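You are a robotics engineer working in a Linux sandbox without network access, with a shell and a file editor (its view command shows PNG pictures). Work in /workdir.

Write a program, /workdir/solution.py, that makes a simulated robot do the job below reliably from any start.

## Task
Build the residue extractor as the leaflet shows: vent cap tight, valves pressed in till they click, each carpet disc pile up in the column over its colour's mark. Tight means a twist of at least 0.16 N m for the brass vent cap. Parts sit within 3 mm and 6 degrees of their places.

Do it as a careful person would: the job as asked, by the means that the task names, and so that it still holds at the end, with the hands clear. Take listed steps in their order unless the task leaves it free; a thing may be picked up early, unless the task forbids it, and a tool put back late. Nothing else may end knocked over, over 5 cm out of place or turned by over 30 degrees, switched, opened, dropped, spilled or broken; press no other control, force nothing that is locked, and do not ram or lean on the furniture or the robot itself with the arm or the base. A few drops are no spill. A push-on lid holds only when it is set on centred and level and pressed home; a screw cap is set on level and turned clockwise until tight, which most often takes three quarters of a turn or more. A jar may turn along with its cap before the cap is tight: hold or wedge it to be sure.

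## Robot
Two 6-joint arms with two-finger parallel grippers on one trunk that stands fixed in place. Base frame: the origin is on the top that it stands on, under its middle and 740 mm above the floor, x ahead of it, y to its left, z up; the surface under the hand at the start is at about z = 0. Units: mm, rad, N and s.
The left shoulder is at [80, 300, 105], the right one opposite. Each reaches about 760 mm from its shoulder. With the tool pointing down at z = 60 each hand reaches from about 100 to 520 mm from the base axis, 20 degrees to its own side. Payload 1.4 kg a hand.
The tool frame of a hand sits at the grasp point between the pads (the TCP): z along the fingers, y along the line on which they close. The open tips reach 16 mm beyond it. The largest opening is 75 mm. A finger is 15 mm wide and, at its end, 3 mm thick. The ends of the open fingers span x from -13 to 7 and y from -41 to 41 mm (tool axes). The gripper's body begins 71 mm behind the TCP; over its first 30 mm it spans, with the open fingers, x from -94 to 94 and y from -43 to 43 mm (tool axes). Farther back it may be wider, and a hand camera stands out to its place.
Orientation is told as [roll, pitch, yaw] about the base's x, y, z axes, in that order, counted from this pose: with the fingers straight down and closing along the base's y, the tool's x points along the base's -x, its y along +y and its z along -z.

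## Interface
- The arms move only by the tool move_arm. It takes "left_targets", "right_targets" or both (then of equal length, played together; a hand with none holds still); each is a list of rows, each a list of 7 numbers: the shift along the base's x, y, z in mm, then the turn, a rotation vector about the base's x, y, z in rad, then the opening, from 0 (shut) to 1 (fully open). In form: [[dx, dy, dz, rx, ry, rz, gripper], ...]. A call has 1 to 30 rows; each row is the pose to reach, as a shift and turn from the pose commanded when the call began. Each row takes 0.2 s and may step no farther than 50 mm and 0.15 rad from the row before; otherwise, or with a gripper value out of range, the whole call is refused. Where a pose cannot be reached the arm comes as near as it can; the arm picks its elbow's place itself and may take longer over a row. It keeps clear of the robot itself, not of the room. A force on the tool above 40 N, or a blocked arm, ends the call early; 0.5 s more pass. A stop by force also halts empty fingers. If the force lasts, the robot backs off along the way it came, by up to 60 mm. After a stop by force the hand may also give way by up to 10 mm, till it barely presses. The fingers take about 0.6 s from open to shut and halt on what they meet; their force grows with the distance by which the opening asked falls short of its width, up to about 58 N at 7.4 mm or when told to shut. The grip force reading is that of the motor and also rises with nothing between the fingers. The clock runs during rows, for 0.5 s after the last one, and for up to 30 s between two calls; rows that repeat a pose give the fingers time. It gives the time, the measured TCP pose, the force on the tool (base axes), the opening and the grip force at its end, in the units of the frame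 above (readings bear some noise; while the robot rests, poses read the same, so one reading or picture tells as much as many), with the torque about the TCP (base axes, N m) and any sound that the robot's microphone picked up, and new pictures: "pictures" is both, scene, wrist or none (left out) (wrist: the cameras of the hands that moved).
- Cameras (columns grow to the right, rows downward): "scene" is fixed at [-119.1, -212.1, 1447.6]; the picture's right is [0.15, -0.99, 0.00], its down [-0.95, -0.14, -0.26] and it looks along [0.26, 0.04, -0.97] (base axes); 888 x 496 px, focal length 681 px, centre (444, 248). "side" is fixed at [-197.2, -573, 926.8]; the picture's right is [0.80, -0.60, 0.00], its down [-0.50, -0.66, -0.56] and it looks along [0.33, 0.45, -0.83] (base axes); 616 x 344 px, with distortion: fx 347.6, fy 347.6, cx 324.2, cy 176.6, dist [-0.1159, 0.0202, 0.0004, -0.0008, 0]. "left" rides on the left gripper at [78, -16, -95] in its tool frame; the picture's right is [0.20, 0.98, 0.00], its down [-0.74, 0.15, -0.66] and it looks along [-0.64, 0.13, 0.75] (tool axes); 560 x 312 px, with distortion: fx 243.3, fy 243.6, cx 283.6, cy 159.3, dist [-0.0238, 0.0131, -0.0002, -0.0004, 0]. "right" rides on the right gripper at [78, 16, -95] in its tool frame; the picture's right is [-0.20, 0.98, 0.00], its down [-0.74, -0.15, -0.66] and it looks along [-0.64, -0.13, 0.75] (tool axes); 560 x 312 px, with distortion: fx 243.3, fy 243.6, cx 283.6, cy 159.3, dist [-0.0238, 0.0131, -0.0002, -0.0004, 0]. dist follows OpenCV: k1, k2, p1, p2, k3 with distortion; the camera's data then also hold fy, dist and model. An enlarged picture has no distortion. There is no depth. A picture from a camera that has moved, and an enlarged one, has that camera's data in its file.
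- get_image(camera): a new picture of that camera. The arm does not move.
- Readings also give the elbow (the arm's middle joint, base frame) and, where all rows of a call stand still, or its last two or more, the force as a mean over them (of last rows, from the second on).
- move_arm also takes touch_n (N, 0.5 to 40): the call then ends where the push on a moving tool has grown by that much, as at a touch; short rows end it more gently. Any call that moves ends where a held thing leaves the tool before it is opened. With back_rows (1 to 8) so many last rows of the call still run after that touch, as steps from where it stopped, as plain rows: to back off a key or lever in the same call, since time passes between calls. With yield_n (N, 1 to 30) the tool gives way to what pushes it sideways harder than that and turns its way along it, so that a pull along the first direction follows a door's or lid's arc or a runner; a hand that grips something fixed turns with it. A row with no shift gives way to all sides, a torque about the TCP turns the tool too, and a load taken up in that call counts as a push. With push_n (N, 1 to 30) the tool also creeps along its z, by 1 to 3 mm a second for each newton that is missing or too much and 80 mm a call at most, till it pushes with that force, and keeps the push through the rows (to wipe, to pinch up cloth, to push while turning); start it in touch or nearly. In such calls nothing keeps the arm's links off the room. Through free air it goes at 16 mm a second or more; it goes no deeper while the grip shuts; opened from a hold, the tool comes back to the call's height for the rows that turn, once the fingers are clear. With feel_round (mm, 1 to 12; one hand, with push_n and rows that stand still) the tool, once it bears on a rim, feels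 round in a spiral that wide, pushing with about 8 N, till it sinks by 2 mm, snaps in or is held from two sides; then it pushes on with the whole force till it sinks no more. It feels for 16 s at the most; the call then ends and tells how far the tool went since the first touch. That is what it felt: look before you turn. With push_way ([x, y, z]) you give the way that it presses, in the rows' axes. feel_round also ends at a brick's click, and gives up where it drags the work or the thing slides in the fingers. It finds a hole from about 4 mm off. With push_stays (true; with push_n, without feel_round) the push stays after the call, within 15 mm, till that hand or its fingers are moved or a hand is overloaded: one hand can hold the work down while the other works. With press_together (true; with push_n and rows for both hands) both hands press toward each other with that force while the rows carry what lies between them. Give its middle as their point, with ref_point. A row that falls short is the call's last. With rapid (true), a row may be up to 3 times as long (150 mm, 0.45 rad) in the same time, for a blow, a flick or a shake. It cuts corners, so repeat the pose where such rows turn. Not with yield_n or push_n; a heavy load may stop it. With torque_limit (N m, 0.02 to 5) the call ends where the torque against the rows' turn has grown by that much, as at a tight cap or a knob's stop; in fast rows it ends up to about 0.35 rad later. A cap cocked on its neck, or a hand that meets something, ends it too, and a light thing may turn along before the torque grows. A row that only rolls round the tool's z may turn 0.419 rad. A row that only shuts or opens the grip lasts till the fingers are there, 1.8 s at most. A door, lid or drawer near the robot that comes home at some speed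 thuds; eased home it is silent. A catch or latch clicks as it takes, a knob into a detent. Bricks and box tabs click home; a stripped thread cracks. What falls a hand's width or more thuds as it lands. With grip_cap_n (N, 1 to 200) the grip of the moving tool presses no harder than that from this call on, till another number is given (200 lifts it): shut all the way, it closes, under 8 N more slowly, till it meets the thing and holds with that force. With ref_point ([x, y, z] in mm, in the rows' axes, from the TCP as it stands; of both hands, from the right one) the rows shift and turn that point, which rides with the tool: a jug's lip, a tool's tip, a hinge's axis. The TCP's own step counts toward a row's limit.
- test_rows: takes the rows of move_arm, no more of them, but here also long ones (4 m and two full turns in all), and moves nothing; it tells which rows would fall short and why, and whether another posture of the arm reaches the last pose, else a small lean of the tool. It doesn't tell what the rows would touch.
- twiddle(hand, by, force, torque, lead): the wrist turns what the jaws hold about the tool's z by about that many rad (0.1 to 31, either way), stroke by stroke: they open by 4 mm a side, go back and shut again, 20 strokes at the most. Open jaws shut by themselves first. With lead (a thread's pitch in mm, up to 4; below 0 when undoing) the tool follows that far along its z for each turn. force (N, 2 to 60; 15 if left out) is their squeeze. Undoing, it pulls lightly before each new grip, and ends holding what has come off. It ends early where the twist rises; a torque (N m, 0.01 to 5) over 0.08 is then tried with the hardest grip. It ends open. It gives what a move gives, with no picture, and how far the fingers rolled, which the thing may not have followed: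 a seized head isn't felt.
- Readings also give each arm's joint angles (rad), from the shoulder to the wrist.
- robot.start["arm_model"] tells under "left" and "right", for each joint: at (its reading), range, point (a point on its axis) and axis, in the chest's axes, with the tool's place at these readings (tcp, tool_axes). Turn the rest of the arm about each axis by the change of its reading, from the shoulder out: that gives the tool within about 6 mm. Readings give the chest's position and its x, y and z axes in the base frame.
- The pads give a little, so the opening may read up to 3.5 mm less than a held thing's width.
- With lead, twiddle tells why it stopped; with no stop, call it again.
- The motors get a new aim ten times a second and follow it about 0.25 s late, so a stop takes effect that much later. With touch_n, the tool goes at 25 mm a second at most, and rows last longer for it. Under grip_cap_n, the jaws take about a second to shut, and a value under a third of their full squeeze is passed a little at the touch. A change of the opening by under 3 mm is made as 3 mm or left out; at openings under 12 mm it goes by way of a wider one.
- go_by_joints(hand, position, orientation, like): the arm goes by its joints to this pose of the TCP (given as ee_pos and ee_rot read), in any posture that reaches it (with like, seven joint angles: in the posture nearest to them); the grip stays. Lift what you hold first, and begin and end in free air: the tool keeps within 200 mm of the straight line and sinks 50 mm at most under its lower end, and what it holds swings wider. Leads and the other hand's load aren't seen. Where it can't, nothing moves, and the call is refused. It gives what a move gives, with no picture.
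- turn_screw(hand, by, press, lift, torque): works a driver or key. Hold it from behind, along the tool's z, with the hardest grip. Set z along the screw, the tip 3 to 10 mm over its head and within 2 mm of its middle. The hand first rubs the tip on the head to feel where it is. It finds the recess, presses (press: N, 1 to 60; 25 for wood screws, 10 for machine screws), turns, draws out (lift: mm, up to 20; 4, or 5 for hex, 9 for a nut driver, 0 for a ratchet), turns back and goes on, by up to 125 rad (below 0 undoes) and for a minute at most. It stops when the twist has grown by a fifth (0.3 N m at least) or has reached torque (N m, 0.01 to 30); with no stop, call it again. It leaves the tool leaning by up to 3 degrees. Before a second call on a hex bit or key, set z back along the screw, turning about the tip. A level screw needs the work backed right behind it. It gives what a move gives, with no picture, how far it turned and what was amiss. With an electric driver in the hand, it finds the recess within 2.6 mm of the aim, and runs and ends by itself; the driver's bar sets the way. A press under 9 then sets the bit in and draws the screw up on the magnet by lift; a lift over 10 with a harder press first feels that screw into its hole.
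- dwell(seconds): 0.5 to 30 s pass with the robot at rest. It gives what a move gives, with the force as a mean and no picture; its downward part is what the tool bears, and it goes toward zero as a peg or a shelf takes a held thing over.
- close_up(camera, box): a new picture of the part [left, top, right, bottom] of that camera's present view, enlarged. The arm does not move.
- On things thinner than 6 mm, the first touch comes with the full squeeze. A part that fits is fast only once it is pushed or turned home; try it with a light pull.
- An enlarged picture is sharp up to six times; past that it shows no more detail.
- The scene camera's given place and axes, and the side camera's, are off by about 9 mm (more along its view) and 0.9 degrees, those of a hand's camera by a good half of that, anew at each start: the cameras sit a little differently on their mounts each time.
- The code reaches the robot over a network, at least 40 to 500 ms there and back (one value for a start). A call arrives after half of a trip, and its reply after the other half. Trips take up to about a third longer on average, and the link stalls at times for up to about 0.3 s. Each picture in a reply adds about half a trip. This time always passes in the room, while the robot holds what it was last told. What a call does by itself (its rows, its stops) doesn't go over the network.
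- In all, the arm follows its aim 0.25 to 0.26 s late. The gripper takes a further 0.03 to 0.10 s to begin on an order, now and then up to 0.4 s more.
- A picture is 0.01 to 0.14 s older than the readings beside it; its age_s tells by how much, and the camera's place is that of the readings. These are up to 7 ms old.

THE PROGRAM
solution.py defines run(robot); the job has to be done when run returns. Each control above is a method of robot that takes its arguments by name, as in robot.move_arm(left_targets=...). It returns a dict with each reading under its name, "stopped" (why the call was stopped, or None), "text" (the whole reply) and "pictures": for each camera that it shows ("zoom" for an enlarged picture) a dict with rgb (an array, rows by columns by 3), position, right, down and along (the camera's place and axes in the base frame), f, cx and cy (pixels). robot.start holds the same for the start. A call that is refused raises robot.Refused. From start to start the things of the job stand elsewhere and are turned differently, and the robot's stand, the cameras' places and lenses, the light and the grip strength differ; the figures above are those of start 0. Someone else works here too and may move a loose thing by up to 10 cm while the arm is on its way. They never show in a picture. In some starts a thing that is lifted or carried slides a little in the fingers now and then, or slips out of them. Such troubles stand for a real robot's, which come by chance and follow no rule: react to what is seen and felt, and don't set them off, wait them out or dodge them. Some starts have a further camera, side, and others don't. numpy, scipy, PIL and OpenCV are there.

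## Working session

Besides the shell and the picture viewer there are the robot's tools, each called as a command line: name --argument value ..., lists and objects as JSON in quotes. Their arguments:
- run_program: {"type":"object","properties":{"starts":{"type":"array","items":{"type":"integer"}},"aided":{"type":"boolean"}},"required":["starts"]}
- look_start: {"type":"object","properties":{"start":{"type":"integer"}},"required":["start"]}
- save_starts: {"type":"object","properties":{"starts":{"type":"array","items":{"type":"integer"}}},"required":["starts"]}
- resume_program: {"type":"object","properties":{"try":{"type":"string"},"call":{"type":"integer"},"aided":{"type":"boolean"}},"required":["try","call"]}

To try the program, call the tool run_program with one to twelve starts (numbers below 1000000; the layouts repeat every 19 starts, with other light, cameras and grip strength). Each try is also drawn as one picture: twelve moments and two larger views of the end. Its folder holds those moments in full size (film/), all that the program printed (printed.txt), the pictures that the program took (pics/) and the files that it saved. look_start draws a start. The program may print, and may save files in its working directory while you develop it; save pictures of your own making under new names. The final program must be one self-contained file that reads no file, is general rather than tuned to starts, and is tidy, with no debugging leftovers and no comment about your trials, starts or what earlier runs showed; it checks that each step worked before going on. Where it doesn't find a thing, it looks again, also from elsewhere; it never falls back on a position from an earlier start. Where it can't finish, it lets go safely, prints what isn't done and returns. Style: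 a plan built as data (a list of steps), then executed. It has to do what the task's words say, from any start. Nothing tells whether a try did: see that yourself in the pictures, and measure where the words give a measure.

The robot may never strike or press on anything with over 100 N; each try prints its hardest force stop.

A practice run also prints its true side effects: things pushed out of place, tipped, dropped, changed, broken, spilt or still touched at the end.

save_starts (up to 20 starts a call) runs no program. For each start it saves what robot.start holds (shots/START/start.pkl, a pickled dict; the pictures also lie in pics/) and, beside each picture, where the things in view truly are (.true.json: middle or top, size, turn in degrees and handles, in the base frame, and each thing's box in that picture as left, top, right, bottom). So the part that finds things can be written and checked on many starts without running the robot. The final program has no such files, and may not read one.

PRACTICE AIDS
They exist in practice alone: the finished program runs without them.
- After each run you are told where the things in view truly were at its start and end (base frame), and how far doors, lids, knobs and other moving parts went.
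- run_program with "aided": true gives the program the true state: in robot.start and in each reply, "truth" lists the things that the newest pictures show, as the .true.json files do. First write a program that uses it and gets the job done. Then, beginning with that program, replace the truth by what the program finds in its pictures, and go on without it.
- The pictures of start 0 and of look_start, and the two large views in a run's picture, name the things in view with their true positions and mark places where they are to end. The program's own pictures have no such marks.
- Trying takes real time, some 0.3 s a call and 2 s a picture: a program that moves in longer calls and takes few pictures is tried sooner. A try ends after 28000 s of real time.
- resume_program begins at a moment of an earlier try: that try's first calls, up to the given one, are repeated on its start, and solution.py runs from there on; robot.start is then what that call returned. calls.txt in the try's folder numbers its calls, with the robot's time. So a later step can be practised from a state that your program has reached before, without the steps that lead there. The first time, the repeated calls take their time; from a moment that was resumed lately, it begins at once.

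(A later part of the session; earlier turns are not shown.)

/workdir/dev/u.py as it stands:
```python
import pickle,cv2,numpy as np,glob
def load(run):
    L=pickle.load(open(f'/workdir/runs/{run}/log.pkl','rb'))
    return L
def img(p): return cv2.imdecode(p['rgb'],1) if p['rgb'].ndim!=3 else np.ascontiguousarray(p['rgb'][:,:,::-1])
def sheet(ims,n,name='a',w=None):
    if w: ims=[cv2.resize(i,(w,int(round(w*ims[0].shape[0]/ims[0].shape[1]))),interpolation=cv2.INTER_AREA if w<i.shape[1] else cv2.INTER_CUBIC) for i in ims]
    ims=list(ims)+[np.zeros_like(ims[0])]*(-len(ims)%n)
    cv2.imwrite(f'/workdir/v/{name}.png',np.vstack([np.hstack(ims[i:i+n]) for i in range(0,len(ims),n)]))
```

```bash
cd /workdir; cat src/p13_fit.py
```

```text
# ---------------------------------------------------------------- assembling

HOVER, NEAR = 14.0, 3.0
USUAL_PUSH, HARDEST_PUSH = 22.0, 32.0
TWIST_WANTED, FREE_TWIST = 0.22, 0.1
MOST_LEAN = {"rack": 0.035, "lid": 0.035, "valve": 0.2, "disc": 0.2}


@dataclass(frozen=True)
class Seat:
    """Where a part goes: in at a point of the part in another seat, or of the base.

    The fingers let go at one depth under that point, and the part sits within a range of depths.
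    """
    kind: str
    on: "Seat"
    entry: tuple
    let_go: float
    depths: tuple
    snaps: bool = False
    pile: str = None

    def rests_on(self, other):
        return self == other or bool(self.on) and self.on.rests_on(other)


class Fitter:
    """Puts the parts into their seats and fastens them."""

    def __init__(self, scout):
        self.scout, self.cell, self.porter = scout, scout.cell, Porter(scout)
        self.filled, self.fastened, self.doubted = {}, set(), None

    def supports(self, seat):
        """The things under a seat, from the base upward."""
        return self.supports(seat.on) + [self.filled[seat.on]] if seat.on else self.cell.all_of("base")

    def entry(self, seat, depth=0.0):
        return self.supports(seat)[-1].pose @ frame(np.subtract(seat.entry, UP * depth))

    def placing(self, seat, thing):
        """How far a part is off the middle of its seat's mouth, how much it leans, and how deep it is in."""
        local = inverse(turned_like(seat.kind, self.entry(seat), thing.pose)) @ thing.pose
        at_mouth = carry(local, UP * np.clip(-local[2, 3], 0, 12))
        return norm(at_mouth[:2]), norm(rotation_vector(local[:3, :3])), -local[2, 3]

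    def sits(self, seat, thing, depths):
        aside, lean, depth = self.placing(seat, thing)
        return aside < 2.5 and lean < MOST_LEAN.get(thing.kind, 0.1) and depths[0] < depth < depths[1]

    def vacate(self, seat):
        for other in [other for other in self.filled if other.rests_on(seat)]:
            thing = self.filled.pop(other)
            self.fastened.discard(other)
            if other != seat and thing in self.cell.things:
                self.scout.forget(thing)

    def candidates(self, seat):
        """The parts that could go into a seat; one that sits badly in it comes first."""
        things = self.cell.all_of(seat.kind)
        if seat.pile:
            names = name_piles([thing.pile for thing in things])
            things = [thing for thing, name in zip(things, names) if name == seat.pile]
        things = [thing for thing in things if thing not in self.filled.values()]
        return [thing for thing in things if thing.parent] or things

    def audit(self):
        """Looks, from the top down, whether the parts under a doubted seat still sit."""
        while self.doubted in self.filled and not self.verify(self.doubted, self.filled[self.doubted]):
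            self.vacate(self.doubted)
            self.doubted = self.doubted.on
        self.doubted = None

    def install(self, seat):
        """Makes one trip toward getting a part into a seat."""
        if not self.candidates(seat):
            self.scout.complete()
        things = self.candidates(seat)
        if not things:
            raise Trouble(f"no {seat.kind} was found")
        if things[0].parent and self.verify(seat, things[0]):
            self.filled[seat] = things[0]
        if seat in self.filled or things[0] not in self.cell.things:
            return
        relay = Relay(self.cell, things, partial(self.berth_at, seat))
        trip = relay.first_trip() or self.clearing_trip(things)
        with trip.hand.trying(trip.take.tool):
            self.porter.pick(trip)
        with trip.hand.trying(trip.put.tool):
            if trip.final:
                self.insert(trip.hand, seat, trip.put)
            else:
                self.porter.set_down(trip.hand, trip.put)

    def berth_at(self, seat, space, grips):
        """The ways to hold a part in its seat. The best have the wrist over it and its foot in sight."""
        poses = equivalents(seat.kind, self.entry(seat, seat.let_go))
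        in_tank = max(0.0, carry(self.supports(seat)[0].pose, UP * TANK_RIM)[2] - self.entry(seat)[2, 3])
        prices = [[(3.0 if seat.snaps else 0.6) * max(0.0, (grip.lever / 240) ** 2 - 0.35)
                   + 3.0 * (seat.snaps and grip.lean > 1.6)] for grip in grips]
        return Berth(space, grips, poses, prices, seat.let_go + HOVER + in_tank, (5.0, 2.5), USUAL_PUSH * seat.snaps)

    def clearing_trip(self, things):
        """A trip that takes a neighbour away from parts that cannot be got at."""
        def gap(other):
            return min(other.solids.clearance(carry_balls(thing.pose, thing.shape.balls), 90)
                       for thing in things if thing is not other)

        others = [other for other in self.cell.all_of(*HOLDS) if not other.parent and [other] != things]
        for other in sorted(others, key=gap)[:4]:
            trip = gap(other) < 90 and Relay(self.cell, [other], away=[thing.centre for thing in things]).first_trip()
            if trip:
                return trip
        for thing in things:
            self.scout.doubt(thing.centre, 40)
        raise Trouble(f"no way was found to bring a {things[0].kind} to its place")

    def watchers(self, hand, seat, stance):
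        """Brings the free hand's camera to look at a seat from the side; names the cameras to use."""
        cell, helper, entry = self.cell, self.cell.other(hand), self.entry(seat)
        own = unit(hand.camera.pose[:3, 3] - entry[:3, 3])
        rim = hand.load.shape.balls[hand.load.shape.balls[:, 2] < 10, :3]
        targets = carry(entry, rim[::1 + len(rim) // 16] + UP * NEAR)
        postures = [hand.joints, solve_joints(hand.side, stance.tool)]
        if cell.face(helper, targets, lambda joints, ways: 4 * (ways @ own) ** 2, postures):
            return [hand.name, helper.name]
        return [hand.name, *cell.fixed]

    def look_at(self, names, seat, thing, margin=12.0):
        """Fits a part and what it goes into in enlarged pictures, and returns what was seen."""
        points = np.vstack([thing.points, carry(self.entry(seat), [(16, 16, 0), (-16, -16, 0), (0, 0, -14)])])
        supports = self.supports(seat)
        return self.porter.look(names, [*supports[-2 if supports[-1].small else -1:], thing], points, margin)

    def look_afresh(self, hand, names, seat, thing, slide):
        """Looks at a part after it has touched its seat, which may have bent the arm and shifted it."""
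        self.cell.filter.loosen(thing.slot, np.multiply(SLIDE, slide))
        hand.wrist.loosen()
        self.look_at(names, seat, thing, 16)
        return self.placing(seat, thing)

    def insert(self, hand, seat, stance):
        """Carries the load to its seat, steers it in under two cameras' eyes, and lets go."""
        cell, porter, thing, support = self.cell, self.porter, hand.load, self.supports(seat)[-1]
        porter.bring(hand, stance)
        names = self.watchers(hand, seat, stance)
        cell.filter.loosen(support.slot, np.multiply(support.sigmas, 0.3 if support.parent else 0))
        for name in names:
            cell.take_bearings(cell.picture(name))
        self.check_load(hand, names, seat, stance)
        if self.placing(seat, thing)[2] < -2 * HOVER:
            porter.move_load(hand, self.entry(seat, -HOVER))
        for _ in range(4):
            self.line_up(hand, names, seat)
            if self.enter(hand, names, seat):
                break
            hand.take_aim()
            porter.move_load(hand, shifted(thing.pose, UP * (NEAR + max(2.0, self.placing(seat, thing)[2]))), free=False)
            for name in names:
                cell.take_bearings(cell.picture(name))
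            self.look_afresh(hand, names, seat, thing, 1.0)
        else:
            raise Trouble(f"the {seat.kind} would not go in")
        if seat.let_go > 5 and not seat.snaps:
            porter.move_load(hand, self.entry(seat, seat.let_go), free=False)
        porter.let_go(hand, stance)
        self.leave(hand, names, seat, thing, stance)

    def leave(self, hand, names, seat, thing, stance):
        """Draws the open hand off a part in its seat and, unless it has clicked, looks whether it sits."""
        clicked, sigmas = seat in self.fastened, [0.5, 0.5, 3, 0.04, 0.04, 0.01] if thing.small else [1, 1, 3, 0.015, 0.015, 0.01]
        home = turned_like(seat.kind, self.entry(seat, seat.let_go if clicked else np.mean(seat.depths)), thing.pose)
        thing.put(home, np.minimum(sigmas, 0.5) if clicked else sigmas, self.supports(seat)[-1])
        self.filled.pop(seat, None)
        if clicked:
            self.filled[seat] = thing
        self.porter.withdraw(hand, max(stance.rise, 25))
        if not clicked and not self.verify(seat, thing, names):
            raise Trouble(f"the {seat.kind} does not sit right")
        self.filled[seat] = thing

    def check_load(self, hand, names, seat, stance):
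        """Checks that the right part is in the hand, held so that it can go in, and its seat is there."""
        thing, support = hand.load, self.supports(seat)[-1]
        seen = self.look_at(names, seat, thing, 25)
        if not {support, thing} <= seen:
            for each in self.cell.hands:
                each.wrist.loosen()
            self.cell.filter.loosen(thing.slot, np.multiply(SLIDE, 2))
            seen |= self.look_at(names, seat, thing, 50)
        if support not in seen:
            self.doubted = seat.on
            raise Trouble(f"the {support.kind} was not seen under the {seat.kind}")
        if thing not in seen:
            raise Trouble(f"the {seat.kind} has shifted in the fingers")
        if seat.pile:
            self.scout.note_pile(self.cell.zoom(hand.name, thing.points, 40), thing)
            if thing not in self.candidates(seat):
                raise Trouble(f"the disc in the hand is not the {seat.pile} one")
        goal = turned_like(seat.kind, self.entry(seat, seat.let_go), thing.pose)
        space = Space(self.cell, hand, postures=[self.cell.parking(self.cell.other(hand))])
        if crowding(space, replace(stance, tool=goal @ inverse(thing.local), rise=seat.let_go + NEAR), -0.5) == math.inf:
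            raise Trouble(f"the {seat.kind} has slid too far in the fingers")

    def shoulder_swing(self, hand):
        """The twist of the load's foot for each mm that the shoulder alone raises it."""
        twist = joint_twists(hand.side, hand.joints, hand.load.pose[:3, 3])[:, 1]
        return twist / twist[2], 1 / twist[2]

    def line_up(self, hand, names, seat):
        """Steers the load to just over its seat, from where the shoulder alone can lower it in."""
        thing, swing_up = hand.load, self.shoulder_swing(hand)[0]

        def miss():
            entry, foot = turned_like(seat.kind, self.entry(seat), thing.pose), thing.pose[:3, 3]
            return foot, twist_between(thing.pose, nudged(entry, swing_up * NEAR, entry[:3, 3]), foot)

        tolerances = (0.35, 0.35, 1.3, 0.03, 0.03, 0.1) if thing.small else (0.35, 0.35, 1.3, 0.01, 0.01, 0.004)
        scales = (np.eye(6) - np.outer(swing_up - np.eye(6)[2], np.eye(6)[2])) / np.c_[tolerances].T
        for _ in range(6):
            hand.steer(miss, scales)
            self.look_at(names, seat, thing)
            if np.abs(scales @ miss()[1]).max() < 1.4:
                break

    def enter(self, hand, names, seat):
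        """Lowers the load into the mouth of its seat, pushes it on if it has to snap in, and tells whether it is in."""
        thing = hand.load
        drop = min(seat.let_go + 1, 5.0) - self.placing(seat, thing)[2]
        goal = hand.joints - np.eye(6)[1] * drop * self.shoulder_swing(hand)[1]
        hand.glide(spaced(hand.joints, goal, 0.008), free=False)
        aside, lean, depth = self.look_afresh(hand, names, seat, thing, 0.5)
        if seat.snaps and depth > 0.3 and aside < 2.5 and lean < 0.15:
            if self.bear_down(hand, thing):
                self.fastened.add(seat)
                return True
            aside, lean, depth = self.look_afresh(hand, names, seat, thing, 1.0)
        return depth > 2.0 and aside < 2 + seat.snaps and lean < 1.2 * MOST_LEAN.get(thing.kind, 0.1)

    def bear_down(self, hand, thing):
        """Pushes a gripped part straight down with growing force, and tells whether it clicked.
        The push ends early if the part goes down too easily or off to the side."""
        cell, start, shift, force = self.cell, hand.pose, np.zeros(3), 0.0
        foot, cell.sounds = carry(inverse(start), thing.pose[:3, 3]), ""
        give = joint_twists(hand.side, hand.joints, start[:3, 3])[:3] @ hand.bias(hand.joints, UP, foot)
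        with suppress(Trouble):
            while force < HARDEST_PUSH and shift[2] > -8 - 0.8 * force and norm(shift[:2]) < 10:
                clicked, force = cell.heard_click(), force + min(3.0, 20 / norm(give))
                goal = solve_joints(hand.side, shifted(start, UP * (shift[2] - 1)))
                hand.glide([goal], hold=2, free=False, force=-UP * force, point=foot, relax=False)
                shift = carry(hand.pose, foot) - carry(start, foot)
                if clicked:
                    break
        hand.take_aim()
        return cell.heard_click()

    def press_home(self, seat):
        """Takes a fresh grip on a valve that stands in its port, and pushes till it clicks."""
        cell, porter, thing, grips = self.cell, self.porter, self.filled[seat], grips_of(seat.kind)
        options = []
        for hand in cell.hands:
            berth = self.berth_at(seat, Space(cell, hand, [thing], postures=[cell.parking(cell.other(hand))]), grips)
            options += [(berth.stance(index).cost + grips[index].cost, hand, grips[index], berth.stance(index))
                        for index in np.argsort(berth.costs)[:12]]
        cost, hand, grip, stance = min(options, key=lambda option: option[0])
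        if cost == math.inf:
            raise Trouble(f"no hand can press the {seat.kind}")
        with hand.trying(stance.tool):
            porter.reach(hand, thing, grip, stance)
            porter.pinch(hand, thing, grip, SQUEEZES[seat.kind])
            if self.bear_down(hand, thing):
                self.fastened.add(seat)
            hand.set_fingers(stance.opening)
            self.leave(hand, [hand.name], seat, thing, stance)
            if self.placing(seat, thing)[2] < seat.let_go - 0.6:
                raise Trouble(f"the {seat.kind} has not clicked")
        self.fastened.add(seat)

    def verify(self, seat, thing, names=(), depths=None):
        """Looks, if need be from other sides, whether a part sits in its seat."""
        cell, seen = self.cell, False
        for attempt in range(3 if names else 2):
            if attempt or not names:
                hand = self.scout.visit(thing.centre, thing.sights[-3:])
                names = [hand.name] if hand else cell.fixed
                cell.filter.loosen(thing.slot, [0.5, 0.5, 2, 0.02, 0.02, 0.005])
            if thing in self.look_at(names, seat, thing, 20):
                seen = True
                if self.sits(seat, thing, depths or seat.depths):
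                    return True
        if not seen and thing in cell.things:
            self.scout.forget(thing)
        return False

    def best_stroke(self, cap):
        """The hand, grip and turns of the cap (clockwise) for the longest stroke with little lean."""
        cell, best = self.cell, (-math.inf, None, None, None)
        angles = np.arange(0, -4 * np.pi, -np.pi / 24)
        spins = np.array([turn(2, angle) for angle in angles])
        for grip, hand in itertools.product(sorted(grips_of("cap"), key=lambda grip: grip.lean), cell.hands):
            penalty = 2 * grip.lean + grip.cost
            if grip.lean > 1 or 3.3 - penalty < best[0]:
                continue
            space = Space(cell, hand, [cap], postures=[cell.parking(cell.other(hand))])
            tools = frame(cap.pose[:3, 3]) @ spins @ grip.pose
            joints, above = (solve_joints(hand.side, shifted(tools, UP * height)) for height in (0, 25))
            good = (joint_room(joints) > 0.2) & (joint_room(above) > 0.05)
            good[good] = [space.clearance(each, grip.width + 14) > 3 for each in joints[good]]
            for first in np.flatnonzero(good[:48]):
                count = min(26, int(np.argmin(np.r_[good[first:], False])))
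                score = count * np.pi / 24 - penalty - posture_cost(hand, joints[first:first + count]).mean()
                if count > 4 and score > best[0]:
                    best = (score, hand, grip, spins[first:first + count])
        if not best[1]:
            raise Trouble("no hand can turn the cap")
        return best[1:]

    def screw_tight(self, seat):
        """Turns the cap stroke by stroke, till the twist has grown enough and the pads slip on it."""
        cell, porter, cap = self.cell, self.porter, self.filled[seat]
        hand, grip, spins = self.best_stroke(cap)
        start = frame(cap.pose[:3, 3]) @ spins[0]
        stance = Stance(0.0, start @ grip.pose, start, 25.0, grip.width + 14)
        porter.reach(hand, cap, grip, stance)
        twists, turned = [], 0.0
        while not twists or twists[-1] - min(FREE_TWIST, np.median(twists[:-1] or FREE_TWIST)) < TWIST_WANTED:
            if turned > 50:
                raise Trouble("the cap does not get tight")
            porter.pinch(hand, cap, grip, 28 + 0.7 * max(0.0, turned - 25))
            twists.append(self.stroke(hand, cap, grip, spins))
            turned += len(spins) * np.pi / 24
            hand.set_fingers(stance.opening)
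            cell.filter.loosen(cap.slot, [0.1, 0.1, 1.0, 0.01, 0.01, 0])
            hand.glide(solve_joints(hand.side, frame(cap.pose[:3, 3]) @ spins[::-1] @ grip.pose))
            self.look_at([hand.name], seat, cap, 25)
            porter.centre_on(hand, cap, grip, start)
        porter.withdraw(hand, stance.rise)
        if not self.verify(seat, cap, [hand.name], (9.5, 13)):
            if cap not in cell.things or not self.sits(seat, cap, seat.depths):
                self.vacate(seat)
            raise Trouble("the cap is not screwed down")
        self.fastened.add(seat)

    def stroke(self, hand, cap, grip, spins):
        """One clockwise stroke under a light push. Returns the twist (N m) toward its end."""
        path, twists = solve_joints(hand.side, frame(cap.pose[:3, 3]) @ spins @ grip.pose), []
        for piece in np.split(path[1:], [len(path) // 2]):
            hand.glide(piece, hold=2, free=False, force=-3 * UP, relax=False)
            rates = np.linalg.solve(joint_twists(hand.side, hand.joints, cap.centre), np.r_[0, 0, 0, -UP])
            lag = hand.aim - hand.wrist.joints - np.where(rates > 0, hand.leads[1], hand.leads[0])
            twists.append(float(lag * hand.STIFFNESS @ rates) / 1000)
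        hand.send([hand.rest_aim])
        return max(twists)
```

```bash
cd /workdir; cat dev/d2.py; ls runs/026_start248; for s in 247 248 249 250 252 253 254 255; do echo "## $s"; grep -E "TROUBLE" runs/026_start$s/out.txt | cut -c1-170; done
```

```text
from d1 import *
import d1
traced(S.Scout,'recheck','complete','doubt'); traced(S.Scout,'read_marks',result=True)
traced(S.Porter,'set_down','set_aside','back_off','write_off','recover')
traced(S.Fitter,'insert','line_up','clearing_trip'); traced(S.Fitter,'enter','verify','stroke','watchers',result=True)
def wrap(cls,name):
    def deco(g):
        fn=getattr(cls,name); setattr(cls,name,functools.wraps(fn)(lambda *a,**k:g(fn,*a,**k)))
    return deco
def deg(v): return np.degrees(v).round(1)
@wrap(S.Porter,'pick')
def _(fn,self,t):
    say('  PICK',t.hand,t.thing,'final' if t.final else 'to '+fmt(t.put.part),'lean',round(math.degrees(t.grip.lean)),'h',t.grip.height,'cost',t.take.cost,t.put.cost); return fn(self,t)
@wrap(S.Porter,'pinch')
def _(fn,self,h,t,g,sq):
    try: return fn(self,h,t,g,sq)
    finally: say('    pinch',h.opening,'of',g.width,'F',d1.TAP.last.get(h.name+'_finger_force'))
@wrap(S.Hand,'steer')
def _(fn,self,miss,scales,*a):
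    e=miss()[1]; n=d1.TAP.n; r=fn(self,miss,scales,*a); f=miss()[1]; say('    steer',e[:3].round(1),deg(e[3:]),'->',f[:3].round(1),'in',d1.TAP.n-n); return r
@wrap(S.Fitter,'look_at')
def _(fn,self,names,seat,t,*a):
    r=fn(self,names,seat,t,*a); a_,l,d=self.placing(seat,t); say('    placing',t.kind,'aside',a_,'lean',math.degrees(l),'depth',d,'seen',[x.kind for x in r]); return r
@wrap(S.Fitter,'bear_down')
def _(fn,self,h,t):
    p=h.pose; r=fn(self,h,t); say('    pushed',(h.pose-p)[:3,3],self.cell.sounds); return r
@wrap(S.Job,'advance')
def _(fn,self):
    T=d1.TAP; os.makedirs('cp',exist_ok=True)
    if self.plan:
        pickle.dump(self,open(f'cp/{T.n:04d}.pkl','wb'))
        if 'cmp' not in T.__dict__: T.cmp=1; say('missing',self.scout.missing()); compare(self.cell,start_number())
        say('=====',next((s.title for s in self.open_steps()),'END'),'cpu',time.process_time())
        if STOP(self): return False
    try:
        if not self.plan:
            if self.untidy: self.fitter.porter.recover(self.untidy-1); self.untidy=0
            self.scout.survey(); self.plan=make_plan(self.scout.read_marks()); return True
        return fn(self)
    except Trouble as e: say('  TROUBLE',str(e)); raise
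STOP=lambda job:False
def go(robot,resume=None,finish=True):
    tap=Tap(robot)
    try:
        if resume: job=pickle.load(open(resume,'rb')); job.cell.robot=tap; tap.cmp=1
        else: job=Job(tap)
        try: job.work()
        finally:
            if finish: job.finish()
    except Exception: say(traceback.format_exc()); print(traceback.format_exc()[-300:])
    finally: tap.dump()
def trimmed(skip=(),tmax=1e9,tries=5):
    global STOP
    def stop(job):
        job.plan=[s for s in job.plan if s.seat.kind not in skip]
        for s in job.open_steps()[:1]:
            if job.tries.get(s,0)>=tries:
                say('  SKIPPING',s.title); print('SKIP',s.title); job.plan=[p for p in job.plan if not p.seat.rests_on(s.seat)]
        return d1.TAP.t>tmax
    STOP=stop
calls.txt
cp
dbg
film
film.png
log.pkl
out.txt
pics
printed.txt
snap
solution.py
## 247
[800 1055s]   TROUBLE the left arm did not get where it was sent
[822 1091s]   TROUBLE the left arm did not get where it was sent
[1064 1339s]   TROUBLE the valve is no longer where it was
[1433 1835s]   TROUBLE the valve is no longer where it was
[1748 2261s]   TROUBLE the valve is no longer where it was
[2029 2652s]   TROUBLE no valve was found
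[2176 2858s]   TROUBLE no valve was found
## 248
[279 567s]   TROUBLE the cap does not get tight
[418 891s]   TROUBLE the cap does not get tight
[565 1226s]   TROUBLE the cap does not get tight
[1311 2136s]   TROUBLE the left arm did not get where it was sent
[1356 2207s]   TROUBLE the left arm did not get where it was sent
[1950 2876s]   TROUBLE the disc would not go in
## 249
[1564 1646s]   TROUBLE the left arm cannot keep to a straight line
[1742 1894s]   TROUBLE the disc is no longer where it was
[1806 1993s]   TROUBLE the disc is no longer where it was
## 250
[252 283s]   TROUBLE the cap would not go in
[388 492s]   TROUBLE the rack is no longer where it was
[1008 1121s]   TROUBLE the fingers have missed the valve
[1121 1152s]   TROUBLE the right arm did not get where it was sent
[1633 1577s]   TROUBLE no free path for the right arm
[1757 1678s]   TROUBLE the left arm cannot keep to a straight line
[1781 1724s]   TROUBLE the fingers did not close on the disc as they should
[1811 1777s]   TROUBLE the fingers did not close on the disc as they should
## 252
[704 840s]   TROUBLE no way was found to bring a vial to its place
[733 902s]   TROUBLE no way was found to bring a vial to its place
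[754 947s]   TROUBLE no way was found to bring a vial to its place
[775 992s]   TROUBLE no way was found to bring a vial to its place
[796 1037s]   TROUBLE no way was found to bring a vial to its place
[1389 1678s]   TROUBLE the fingers have missed the column
## 253
[299 349s]   TROUBLE the cap would not go in
[684 881s]   TROUBLE the lid is no longer where it was
[783 1012s]   TROUBLE no free path for the right arm
[1033 1300s]   TROUBLE the column is no longer where it was
[1157 1456s]   TROUBLE the fingers have missed the column
## 254
[380 584s]   TROUBLE the rack would not go in
[402 622s]   TROUBLE the fingers have missed the rack
[653 948s]   TROUBLE the lid is no longer where it was
[960 1280s]   TROUBLE the lid would not go in
[1165 1558s]   TROUBLE the valve is no longer where it was
[1654 2168s]   TROUBLE the column would not go in
[2076 2674s]   TROUBLE the right arm cannot keep to a straight line
[2092 2697s]   TROUBLE the right arm did not get where it was sent
[2149 2767s]   TROUBLE the right arm did not get where it was sent
[2284 2918s]   TROUBLE the disc would not go in
[2413 3059s]   TROUBLE the disc would not go in
[2542 3214s]   TROUBLE the disc would not go in
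## 255
[628 766s]   TROUBLE the fingers did not close on the valve as they should
[781 897s]   TROUBLE the valve is no longer where it was
[905 1001s]   TROUBLE there is no room for the fingers at the valve
[1045 1085s]   TROUBLE no way was found to bring a valve to its place
[1092 1100s]   TROUBLE no way was found to bring a valve to its place
[1137 1117s]   TROUBLE no way was found to bring a valve to its place
[1183 1133s]   TROUBLE no way was found to bring a valve to its place
[1228 1150s]   TROUBLE no way was found to bring a valve to its place
[1647 1476s]   TROUBLE there is no room for the fingers at the disc
[1745 1503s]   TROUBLE the disc is no longer where it was
[2176 1608s]   TROUBLE no way was found to bring a disc to its place
[2304 1684s]   TROUBLE there is no room for the fingers at the disc
[2440 1771s]   TROUBLE the disc would not go in
[2573 1894s]   TROUBLE the disc would not go in
```

```bash
cd /workdir; cat dev/d1.py; awk -F'[][ ]' '$2>=150 && $2<=800' runs/026_start248/out.txt | cut -c1-170 | head -150
```

```text
import pickle,cv2,numpy as np,glob,time,json,os,traceback,functools
import S
from S import *
from u import sheet
cv2.setNumThreads(1)
np.set_printoptions(suppress=True,linewidth=200,precision=2)
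TAP=None
def fmt(x):
    if isinstance(x,(float,np.floating)): return f'{x:.2f}'
    if isinstance(x,S.Thing): return f'{x.kind}@{x.centre.round().astype(int).tolist()}'.replace(' ','')
    if isinstance(x,S.Hand): return x.name
    if isinstance(x,np.ndarray): return str(x.round(2)) if x.size<=7 else (f'T{x[:3,3].round(1)}z{x[:3,2].round(2)}' if x.shape==(4,4) else f'<{x.shape}>')
    if isinstance(x,(list,tuple)): return '['+' '.join(map(fmt,x[:8]))+']'
    if isinstance(x,(str,int,bool,type(None),np.bool_,np.integer)): return str(x)
    return '<'+type(x).__name__+'>'
def say(*a):
    s=' '.join(map(fmt,a))
    if TAP: print(f'[{TAP.n} {TAP.t:.0f}s]',s,file=TAP.out)
    else: print(s)
S.say=say
def draw(v,items,scale=1,im=None):
    if im is None: im=cv2.resize(np.ascontiguousarray(v.image[:,:,::-1]),None,fx=scale,fy=scale,interpolation=cv2.INTER_CUBIC)
    for it in items:
        sh,T=it[:2]; col=it[2] if len(it)>2 else (0,0,255); bl=it[3] if len(it)>3 else NOTHING
        for p in Trace(v,sh,T,bl,4/scale**.5,2000).pixels: cv2.circle(im,tuple(np.round(((p+.5)*scale-.5)*16).astype(int)),7,col,-1,cv2.LINE_AA,4)
    return im
def label(im,s,y=16,col=(0,255,255)):
    cv2.putText(im,s,(4,y),0,.5,(0,0,0),3); cv2.putText(im,s,(4,y),0,.5,col,1); return im
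def truthpose(t):
    n=t['name'].split()[-1]; c=np.array(t['centre']); R=turn(2,np.radians(t['yaw']))
    if n=='valve' or t['tilt']: R=R@turn(1,np.radians(t['tilt']))
    return n,frame(c)@R@frame([0,0,-t['size'][2]/2])
def truth_of(layout): return json.load(open(f'/workdir/shots/{layout%19}/pics/000_scene.true.json'))['things']
class Tap:
    def __init__(s,robot):
        global TAP; TAP=s; s.r=robot; s.start=robot.start; s.Refused=robot.Refused; s.n=0; s.k=0; s.t=0; s.log=[]; s.truth=robot.start.get('truth')
        for d in ('dbg','snap'): os.makedirs(d,exist_ok=True)
        s.out=open('out.txt','w',buffering=1); s.t0=time.time()
    def __getattr__(s,m):
        def f(**k):
            r=getattr(s.r,m)(**k); s.n+=1; s.t=r.get('time_s',s.t); s.last=r; s.log.append((m,k,{a:b for a,b in r.items() if a!='pictures'}))
            if r.get('truth'): s.truth=r['truth']
            ex=[l for l in r['text'].split('\n') if not l.startswith(('left','right','time_s','chest','head pan'))] if m not in('close_up','get_image','test_rows') else []
            if r['stopped'] or ex: say('  !',m,r['stopped'],ex)
            return r
        return f
    def dump(s): say('cpu',time.process_time(),'wall',time.time()-s.t0); pickle.dump(s.log,open('log.pkl','wb'))
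S.View.__getstate__=lambda s:{k:v for k,v in s.__dict__.items() if k not in('image','smooth','levels','dbg','flattened')}
S.Cell.__getstate__=lambda s:{k:v for k,v in s.__dict__.items() if k!='robot'}
_pic=S.Cell.picture
def picture(self,name,box=None):
    v=_pic(self,name,box)
    if TAP:
        if not hasattr(TAP,'keep'): cv2.imwrite(f'dbg/{TAP.n:04d}.jpg',v.image[:,:,::-1])
        TAP.k+=1; pickle.dump((self,name,TAP.k),open(f'snap/{TAP.n:04d}.pkl','wb')); v.n=TAP.n; v.name=name
    return v
S.Cell.picture=picture
def rundir(run): return glob.glob(f'/workdir/runs/{run}*')[0]
def snap(run,n):
    d=rundir(run); c,name,k=pickle.load(open(f'{d}/snap/{n:04d}.pkl','rb')); f=sorted((f for f in glob.glob(f'{d}/pics/*.png') if '/000_' not in f),key=lambda f:int(f.split('/')[-1].split('_')[0]))[k-1]
    p=json.load(open(f[:-3]+'json')); p['rgb']=cv2.imread(f)[:,:,::-1]; v=View(p,c.lenses[name].camera); v.name=name; return c,v
def overlay(view,shape,pose,blockers,text,good):
    if not TAP or not hasattr(view,'n'): return
    if not hasattr(view,'dbg'): view.dbg=None; view.lab=0
    view.dbg=draw(view,[(shape,pose,(0,0,255) if good else (255,0,0),blockers)],728/view.size[0],view.dbg); view.lab+=1
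    label(view.dbg,f'{view.n} {text}',16*view.lab); cv2.imwrite(f'dbg/{view.n:04d}.jpg',view.dbg)
_fit=S.Cell.fit; _obs=S.Cell.observe; FITS=[]; STAT=[]
def fit(self,view,thing,*a,**k):
    f=_fit(self,view,thing,*a,**k); FITS.append(f); return f
def observe(self,view,thing,*a,**k):
    FITS.clear(); bl=self.blockers(view,[thing]); cam=view.camera.pose; r=_obs(self,view,thing,*a,**k); n=FITS[0]; w=FITS[-1]; f=w if r and r==w.merit and r!=n.merit else n
    STAT.append((thing.kind,r,f is not n,n.surprise,view.focal,getattr(view,'name','')))
    if f.count:
        overlay(view,thing.shape,view.camera.pose@inverse(cam)@f.pose,bl,f'{thing.kind} {f.merit:.2f} s{f.surprise:.0f}',r>0)
        say('      fit' if r else '      NOFIT',getattr(view,'name',''),thing.kind,f'm {n.merit:.2f}/{w.merit:.2f}{" WIDE" if f is not n else ""} n {f.count} sur {f.surprise:.0f} {1/f.grain:.1f}px',(f.twist*[1,1,1,57.3,57.3,57.3]).round(1))
    return r
S.Cell.fit=fit; S.Cell.observe=observe
def traced(cls,*names,indent='  ',result=False):
    for name in names:
        def wrap(fn,name=name):
            @functools.wraps(fn)
            def g(self,*a,**k):
                if not result: say(indent+name,*a,*k.values())
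                r=fn(self,*a,**k)
                if result: say(indent+name,*a,'->',r)
                return r
            return g
        setattr(cls,name,wrap(getattr(cls,name)))
_s=S.Scout.sightings
def sightings(self,view,kinds,spots):
    f=_s(self,view,kinds,spots)
    for x in sorted(f,key=lambda x:-x.merit)[:8]: overlay(view,SHAPES[x.kind],x.pose,NOTHING,f'{x.kind}? {x.merit:.2f}',x.merit>.48)
    if f: say('    sightings',*[f'{x.kind}{x.merit:.2f}@{carry(x.pose,SHAPES[x.kind].middle)[:2].round().astype(int).tolist()}'.replace(' ','') for x in sorted(f,key=lambda x:-x.merit)[:6]])
    return f
S.Scout.sightings=sightings
traced(S.Scout,'sweep','confirm','examine','inspect','visit'); traced(S.Cell,'face',result=True)
def compare(c,layout):
    for tt in truth_of(layout):
        k,p=truthpose(tt); t=min(c.all_of(k),key=lambda t:norm(t.centre-tt['centre']),default=None)
        if t is None: say('  MISSING',tt['name'],tt['centre']); continue
        e=t.centre-tt['centre']; a=np.degrees(angle_between(t.pose[:3,2],p[:3,2]))
        say('  BAD' if norm(e)>6 or a>8 else '  ok ',tt['name'],tt['centre'],tt['tilt'],'err',e.round(1),a,'conf',t.confirmed,tint_of(t.pile) if t.pile is not None else '')
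def start_number(): return int(os.getcwd().split('start')[-1].split('_')[0])

_ab=S.Filter.absorb
def absorb(self,node,camera,shape,fit,slack=1.):
    if slack>1: say('      group',len(shape.members),f'm {fit.merit:.2f} n {fit.count} sur {fit.surprise:.0f}',(fit.twist*[1,1,1,57.3,57.3,57.3]).round(1))
    return _ab(self,node,camera,shape,fit,slack)
S.Filter.absorb=absorb
traced(S.Scout,'forget')
[151 276s]       fit right base m 0.64/0.66 n 301 sur 3 2.1px [ 1.  -1.6  0.2 -0.1 -0.1 -0.1]
[151 276s]       fit right cap m 0.65/0.66 n 179 sur 1 3.7px [-0.1 -0.1 -0.7 -0.   0.6 -0.1]
[151 276s]     placing cap aside 0.28 lean 0.86 depth 7.44 seen [base cap]
[152 276s]       fit right cap m 0.70/0.71 n 271 sur 0 5.6px [-0.1  0.1 -0.2  0.2  0.3 -0. ]
[153 278s]     steer [ 1.5 -0.9  1.3] [-0.5  0.4  0.2] -> [-0.6  0.2  0.8] in 1
[154 280s]     pinch 26.30 of 27.40 F 24.40
[157 289s]   stroke right cap@[291,-197,93] <Grip> <(26, 4, 4)> -> 0.14
[160 297s]       fit right base m 0.65/0.67 n 295 sur 4 2.1px [ 1.  -1.2  0.4  0.  -0.  -0. ]
[160 297s]       fit right cap m 0.65/0.65 n 179 sur 3 3.7px [ 0.2  0.1 -1.   0.4 -1.   0. ]
[160 297s]     placing cap aside 0.27 lean 0.49 depth 8.26 seen [base cap]
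[161 297s]       fit right cap m 0.68/0.68 n 271 sur 2 5.6px [-0.  -0.4  0.4 -0.3  0.1 -0. ]
[162 299s]     steer [ 0.5 -0.5 -1.4] [-1.   0.4  1. ] -> [ 0.4 -0.5 -0.4] in 1
[163 302s]     pinch 26.00 of 27.40 F 24.60
[166 310s]   stroke right cap@[291,-197,93] <Grip> <(26, 4, 4)> -> 0.09
[169 318s]       fit right base m 0.66/0.65 n 291 sur 1 2.2px [ 0.4 -0.1  0.4  0.1 -0.   0. ]
[169 318s]       fit right cap m 0.60/0.61 n 179 sur 1 3.8px [-0.2  0.2 -0.9 -0.   0.  -0. ]
[169 318s]     placing cap aside 0.26 lean 0.65 depth 8.71 seen [base cap]
[170 318s]       fit right cap m 0.71/0.72 n 269 sur 2 5.6px [-0.2  0.5 -0.7  0.2  0.4 -0. ]
[171 320s]     steer [-1.   0.4 -1.4] [-0.3  0.7  0.5] -> [-0.6  0.4 -0.6] in 1
[172 322s]     pinch 26.40 of 27.40 F 24.00
[175 330s]   stroke right cap@[291,-197,92] <Grip> <(26, 4, 4)> -> 0.15
[178 338s]       fit right base m 0.60/0.64 n 289 sur 4 2.2px [ 0.8 -1.7  0.1 -0.1 -0.  -0.1]
[178 338s]       fit right cap m 0.63/0.64 n 181 sur 2 3.8px [-0.  -0.3 -0.6 -0.1  0.7 -0. ]
[178 338s]     placing cap aside 0.22 lean 0.90 depth 9.52 seen [base cap]
[179 338s]       fit right cap m 0.67/0.68 n 271 sur 0 5.6px [ 0.  -0.1  0.1 -0.  -0.  -0. ]
[181 341s]     steer [ 1.7 -0.3 -0. ] [-0.7  0.6  0.4] -> [-0.   0.1 -0.3] in 2
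[182 343s]     pinch 26.50 of 27.40 F 24.00
[185 352s]   stroke right cap@[291,-197,91] <Grip> <(26, 4, 4)> -> 0.13
[188 360s]       fit right base m 0.62/0.63 n 280 sur 1 2.2px [-0.3 -0.4  0.2  0.   0.1  0.1]
[188 360s]       fit right cap m 0.65/0.65 n 181 sur 1 3.8px [-0.   0.1 -0.8 -0.1 -0.2  0. ]
[188 360s]     placing cap aside 0.21 lean 0.85 depth 10.09 seen [base cap]
[189 360s]       fit right cap m 0.68/0.69 n 271 sur 1 5.6px [-0.   0.3 -0.4  0.3 -0.2  0. ]
[191 364s]     steer [ 0.8  1.4 -0.6] [-0.3  0.9  0.9] -> [-0.1 -0.4  0.1] in 2
[192 366s]     pinch 26.40 of 27.40 F 24.20
[195 374s]   stroke right cap@[291,-197,91] <Grip> <(26, 4, 4)> -> 0.04
[198 382s]       fit right base m 0.66/0.66 n 288 sur 1 2.2px [ 0.8 -0.4  0.2 -0.1 -0.2  0.1]
[198 382s]       fit right cap m 0.63/0.65 n 181 sur 1 3.8px [-0.1  0.3 -0.6 -0.3  0.5  0. ]
[198 382s]     placing cap aside 0.17 lean 0.90 depth 10.49 seen [base cap]
[199 382s]       fit right cap m 0.66/0.66 n 271 sur 1 5.6px [-0.1  0.3 -0.4  0.   0.3  0. ]
[200 385s]     steer [ 1.  -0.3  0.4] [-0.7  0.6  0.8] -> [ 0.3 -0.1  0.5] in 1
[201 387s]     pinch 26.40 of 27.40 F 23.90
[204 395s]   stroke right cap@[291,-197,90] <Grip> <(26, 4, 4)> -> 0.26
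[207 403s]       fit right base m 0.62/0.63 n 283 sur 2 2.2px [ 0.9 -1.2  0.1 -0.1 -0.1 -0. ]
[207 403s]       fit right cap m 0.63/0.63 n 181 sur 0 3.8px [-0.   0.  -0.3 -0.   0.2 -0. ]
[207 403s]     placing cap aside 0.13 lean 1.07 depth 10.74 seen [base cap]
[208 403s]       fit right cap m 0.67/0.66 n 271 sur 0 5.6px [-0.   0.1 -0.1  0.2 -0.   0. ]
[209 406s]     steer [1.3 0.1 0.4] [-0.4  0.9  0.8] -> [0.2 0.5 0.1] in 1
[210 407s]     pinch 26.50 of 27.40 F 23.90
[213 416s]   stroke right cap@[291,-197,90] <Grip> <(26, 4, 4)> -> 0.21
[216 424s]       fit right base m 0.63/0.65 n 288 sur 2 2.2px [ 0.3 -0.5  0.1 -0.1 -0.1  0.2]
[216 424s]       fit right cap m 0.65/0.65 n 181 sur 0 3.8px [ 0.   0.2 -0.1 -0.2  0.2  0. ]
[216 424s]     placing cap aside 0.11 lean 1.14 depth 10.71 seen [base cap]
[217 424s]       fit right cap m 0.65/0.66 n 271 sur 0 5.6px [-0.   0.2 -0.2  0.1 -0.2  0. ]
[218 426s]     steer [1.3 0.3 0.5] [-0.5  1.   0.6] -> [ 0.3 -0.1  0.2] in 1
[219 428s]     pinch 26.30 of 27.40 F 28.80
[222 436s]   stroke right cap@[291,-197,90] <Grip> <(26, 4, 4)> -> 0.24
[225 444s]       fit right base m 0.63/0.63 n 285 sur 1 2.2px [ 0.4 -0.2  0.4  0.  -0.1  0.1]
[225 444s]       fit right cap m 0.64/0.64 n 182 sur 0 3.8px [-0.1  0.1 -0.2 -0.2  0.3 -0. ]
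[225 444s]     placing cap aside 0.08 lean 1.21 depth 10.78 seen [base cap]
[226 444s]       fit right cap m 0.67/0.66 n 271 sur 0 5.6px [-0.   0.2 -0.2  0.1 -0.3  0. ]
[228 448s]     steer [ 0.9  0.2 -0.5] [-0.5  1.1  0.7] -> [-0.4  0.7  0.5] in 2
[229 450s]     pinch 26.40 of 27.40 F 30.00
[232 458s]   stroke right cap@[291,-197,90] <Grip> <(26, 4, 4)> -> 0.22
[235 466s]       fit right base m 0.63/0.61 n 290 sur 1 2.2px [ 0.4 -0.5  0.1 -0.1 -0.   0. ]
[235 466s]       fit right cap m 0.65/0.65 n 181 sur 0 3.8px [-0.1  0.2 -0.1 -0.1  0.1  0. ]
[235 466s]     placing cap aside 0.06 lean 1.11 depth 10.77 seen [base cap]
[236 466s]       fit right cap m 0.67/0.66 n 271 sur 0 5.6px [-0.   0.1 -0.2  0.1 -0.2  0. ]
[237 469s]     steer [ 1.  -0.3 -0.9] [-1.   1.2  0.4] -> [-0.1 -0.3  0.1] in 1
[238 471s]     pinch 26.30 of 27.40 F 30.00
[241 479s]   stroke right cap@[291,-197,90] <Grip> <(26, 4, 4)> -> 0.32
[244 488s]       fit right base m 0.60/0.61 n 284 sur 2 2.2px [ 0.9 -0.7  0.3  0.  -0.1 -0. ]
[244 488s]       fit right cap m 0.62/0.61 n 182 sur 0 3.8px [-0.   0.1 -0.3 -0.   0.3 -0. ]
[244 488s]     placing cap aside 0.06 lean 1.14 depth 10.98 seen [base cap]
[245 488s]       fit right cap m 0.68/0.67 n 271 sur 0 5.6px [-0.   0.2 -0.3  0.2  0.   0. ]
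[246 490s]     steer [ 0.9  0.4 -1. ] [-0.5  1.3  0.8] -> [ 0.2  0.3 -0.9] in 1
[247 492s]     pinch 26.30 of 27.40 F 29.60
[250 500s]   stroke right cap@[291,-197,90] <Grip> <(26, 4, 4)> -> 0.28
[253 509s]       fit right base m 0.66/0.67 n 279 sur 2 2.2px [ 0.7 -1.   0.3 -0.1 -0.  -0.1]
[253 509s]       fit right cap m 0.63/0.63 n 181 sur 0 3.8px [-0.1 -0.1  0.  -0.   0.1 -0. ]
[253 509s]     placing cap aside 0.07 lean 1.14 depth 11.03 seen [base cap]
[254 509s]       fit right cap m 0.65/0.65 n 271 sur 0 5.6px [ 0.  -0.1  0.1  0.1 -0.2 -0. ]
[255 511s]     steer [ 0.4  1.  -0.1] [-0.5  1.1  0.6] -> [-0.4  0.4 -0. ] in 1
[256 513s]     pinch 26.30 of 27.40 F 37.00
[259 521s]   stroke right cap@[291,-197,90] <Grip> <(26, 4, 4)> -> 0.24
[262 529s]       fit right base m 0.66/0.65 n 289 sur 0 2.2px [ 0.1 -0.5  0.2 -0.  -0.   0. ]
[262 529s]       fit right cap m 0.66/0.66 n 181 sur 0 3.8px [-0.1  0.1  0.1 -0.3  0.   0. ]
[262 529s]     placing cap aside 0.08 lean 1.12 depth 10.86 seen [base cap]
[263 529s]       fit right cap m 0.65/0.66 n 271 sur 0 5.6px [-0.   0.1 -0.1 -0.  -0.1  0. ]
[263 529s]     steer [ 0.4 -0.3  0.1] [-0.4  1.   0.3] -> [ 0.4 -0.3  0.1] in 0
[264 532s]     pinch 26.20 of 27.40 F 37.50
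[267 540s]   stroke right cap@[291,-197,90] <Grip> <(26, 4, 4)> -> 0.22
[270 548s]       fit right base m 0.66/0.65 n 286 sur 1 2.2px [ 0.4 -0.6  0.1 -0.1 -0.1  0. ]
[270 548s]       fit right cap m 0.63/0.64 n 181 sur 0 3.8px [-0.   0.1 -0.1 -0.1  0.1  0. ]
[270 548s]     placing cap aside 0.11 lean 1.15 depth 10.88 seen [base cap]
[271 548s]       fit right cap m 0.65/0.67 n 271 sur 0 5.6px [ 0.1 -0.   0.   0.  -0.2  0. ]
[271 548s]     steer [0.1 0.2 0.1] [-0.5  1.2  0.2] -> [0.1 0.2 0.1] in 0
[272 550s]     pinch 26.30 of 27.40 F 38.90
[275 559s]   stroke right cap@[291,-197,90] <Grip> <(26, 4, 4)> -> 0.27
[278 567s]       fit right base m 0.66/0.64 n 287 sur 0 2.2px [ 0.3 -0.4  0.3 -0.  -0.  -0.1]
[278 567s]       fit right cap m 0.64/0.64 n 181 sur 0 3.8px [-0.1  0.1 -0.1 -0.   0.  -0. ]
[278 567s]     placing cap aside 0.12 lean 1.08 depth 10.90 seen [base cap]
[279 567s]       fit right cap m 0.65/0.67 n 271 sur 0 5.6px [ 0.1 -0.1  0.1 -0.  -0.3  0. ]
[279 567s]     steer [0.  0.1 0. ] [-0.5  1.1  0.2] -> [0.  0.1 0. ] in 0
[279 567s]   TROUBLE the cap does not get tight
[279 567s] ===== screw the vent cap tight cpu 39.48
[279 567s]   recover 0
[280 569s]   back_off left
[281 570s]   back_off right
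[289 591s]       fit right lid m 0.63/0.63 n 234 sur 1 1.0px [ 0.  -0.9 -0.4 -0.1  0.1  0.1]
[289 591s]       fit right base m 0.68/0.69 n 247 sur 0 0.9px [-0.  -0.1 -0.1  0.   0.   0. ]
[289 591s]       fit right rack m 0.61/0.62 n 156 sur 1 0.6px [-0.3 -0.1 -0.8 -0.1  0.1  0. ]
[289 591s]       fit right foot m 0.94/0.97 n 56 sur 1 1.2px [-0.5 -0.2  0.6  0.   0.   0. ]
[290 591s]       fit right base m 0.63/0.65 n 385 sur 4 2.3px [ 0.2 -0.7  0.6  0.  -0.1  0. ]
[290 591s]       fit right cap m 0.63/0.64 n 183 sur 1 3.8px [-0.  -0.4  0.1 -0.   0.  -0. ]
[292 594s]       fit right cap m 0.67/0.69 n 271 sur 2 5.6px [ 0.2 -0.1  1.1  0.  -0.5  0. ]
[292 594s]     steer [-0.3  0.3 -0.6] [ 0.1 -0.2  0.2] -> [-0.3  0.3 -0.6] in 0
[293 596s]     pinch 26.40 of 27.40 F 24.50
[296 605s]   stroke right cap@[291,-197,90] <Grip> <(26, 4, 4)> -> 0.24
[299 613s]       fit right base m 0.66/0.66 n 286 sur 0 2.2px [ 0.4 -0.2  0.2 -0.  -0.1  0. ]
[299 613s]       fit right cap m 0.59/0.60 n 181 sur 0 3.8px [ 0.   0.2 -0.1 -0.1  0.2  0. ]
[299 613s]     placing cap aside 0.06 lean 0.99 depth 10.84 seen [base cap]
[300 613s]       fit right cap m 0.64/0.65 n 271 sur 0 5.6px [-0.   0.1 -0.1  0.1 -0.   0. ]
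[301 615s]     steer [1.2 0.8 1.6] [-0.2  0.6  0.2] -> [ 0.7 -0.   1. ] in 1
[302 617s]     pinch 26.40 of 27.40 F 24.10
[305 625s]   stroke right cap@[291,-197,90] <Grip> <(26, 4, 4)> -> 0.27
[308 633s]       fit right base m 0.65/0.64 n 281 sur 1 2.2px [ 0.5 -0.7  0.2 -0.  -0.  -0.1]
[308 633s]       fit right cap m 0.62/0.62 n 181 sur 0 3.8px [-0.  -0.  -0.2  0.   0.2 -0. ]
[308 633s]     placing cap aside 0.07 lean 1.01 depth 10.99 seen [base cap]
[309 633s]       fit right cap m 0.64/0.65 n 271 sur 0 5.6px [-0.  -0.  -0.   0.1  0.1 -0. ]
[309 633s]     steer [-0.3  0.5 -0.5] [-0.2  1.1  0.6] -> [-0.3  0.5 -0.5] in 0
[310 636s]     pinch 26.40 of 27.40 F 24.10
[313 645s]   stroke right cap@[291,-197,90] <Grip> <(26, 4, 4)> -> 0.20
[316 653s]       fit right base m 0.66/0.66 n 282 sur 1 2.2px [ 0.7 -0.6  0.2 -0.  -0.  -0.1]
[316 653s]       fit right cap m 0.65/0.63 n 181 sur 0 3.8px [-0.1 -0.  -0.  -0.1  0.1 -0. ]
[316 653s]     placing cap aside 0.08 lean 1.06 depth 10.99 seen [base cap]
[317 653s]       fit right cap m 0.64/0.65 n 271 sur 0 5.6px [-0.   0.2 -0.1  0.1  0.1  0. ]
[318 655s]     steer [0.2 1.1 0.1] [-0.2  1.1  0.2] -> [-0.5  0.4 -0. ] in 1
[319 657s]     pinch 26.50 of 27.40 F 23.70
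[322 665s]   stroke right cap@[291,-197,90] <Grip> <(26, 4, 4)> -> 0.19
[325 674s]       fit right base m 0.62/0.61 n 283 sur 1 2.2px [ 0.3 -0.4  0.3  0.  -0.  -0. ]
[325 674s]       fit right cap m 0.63/0.63 n 182 sur 0 3.8px [ 0.  -0.  -0.  -0.   0.1  0. ]
[325 674s]     placing cap aside 0.09 lean 1.15 depth 11.03 seen [base cap]
[326 674s]       fit right cap m 0.68/0.66 n 271 sur 0 5.6px [-0.   0.2 -0.2  0.2  0.   0. ]
[327 676s]     steer [1.  0.3 0.1] [-0.2  1.4  0.6] -> [ 0.3 -0.4 -0. ] in 1
[328 678s]     pinch 26.40 of 27.40 F 24.10
[331 687s]   stroke right cap@[291,-197,90] <Grip> <(26, 4, 4)> -> 0.32
[334 695s]       fit right base m 0.62/0.62 n 286 sur 1 2.2px [ 0.7 -0.8 -0.  -0.  -0.  -0.1]
[334 695s]       fit right cap m 0.62/0.62 n 181 sur 0 3.8px [-0.  -0.  -0.1 -0.1  0.1 -0. ]
[334 695s]     placing cap aside 0.11 lean 1.16 depth 11.14 seen [base cap]
[335 695s]       fit right cap m 0.65/0.65 n 271 sur 0 5.6px [-0.   0.1 -0.2  0.1  0.   0. ]
```

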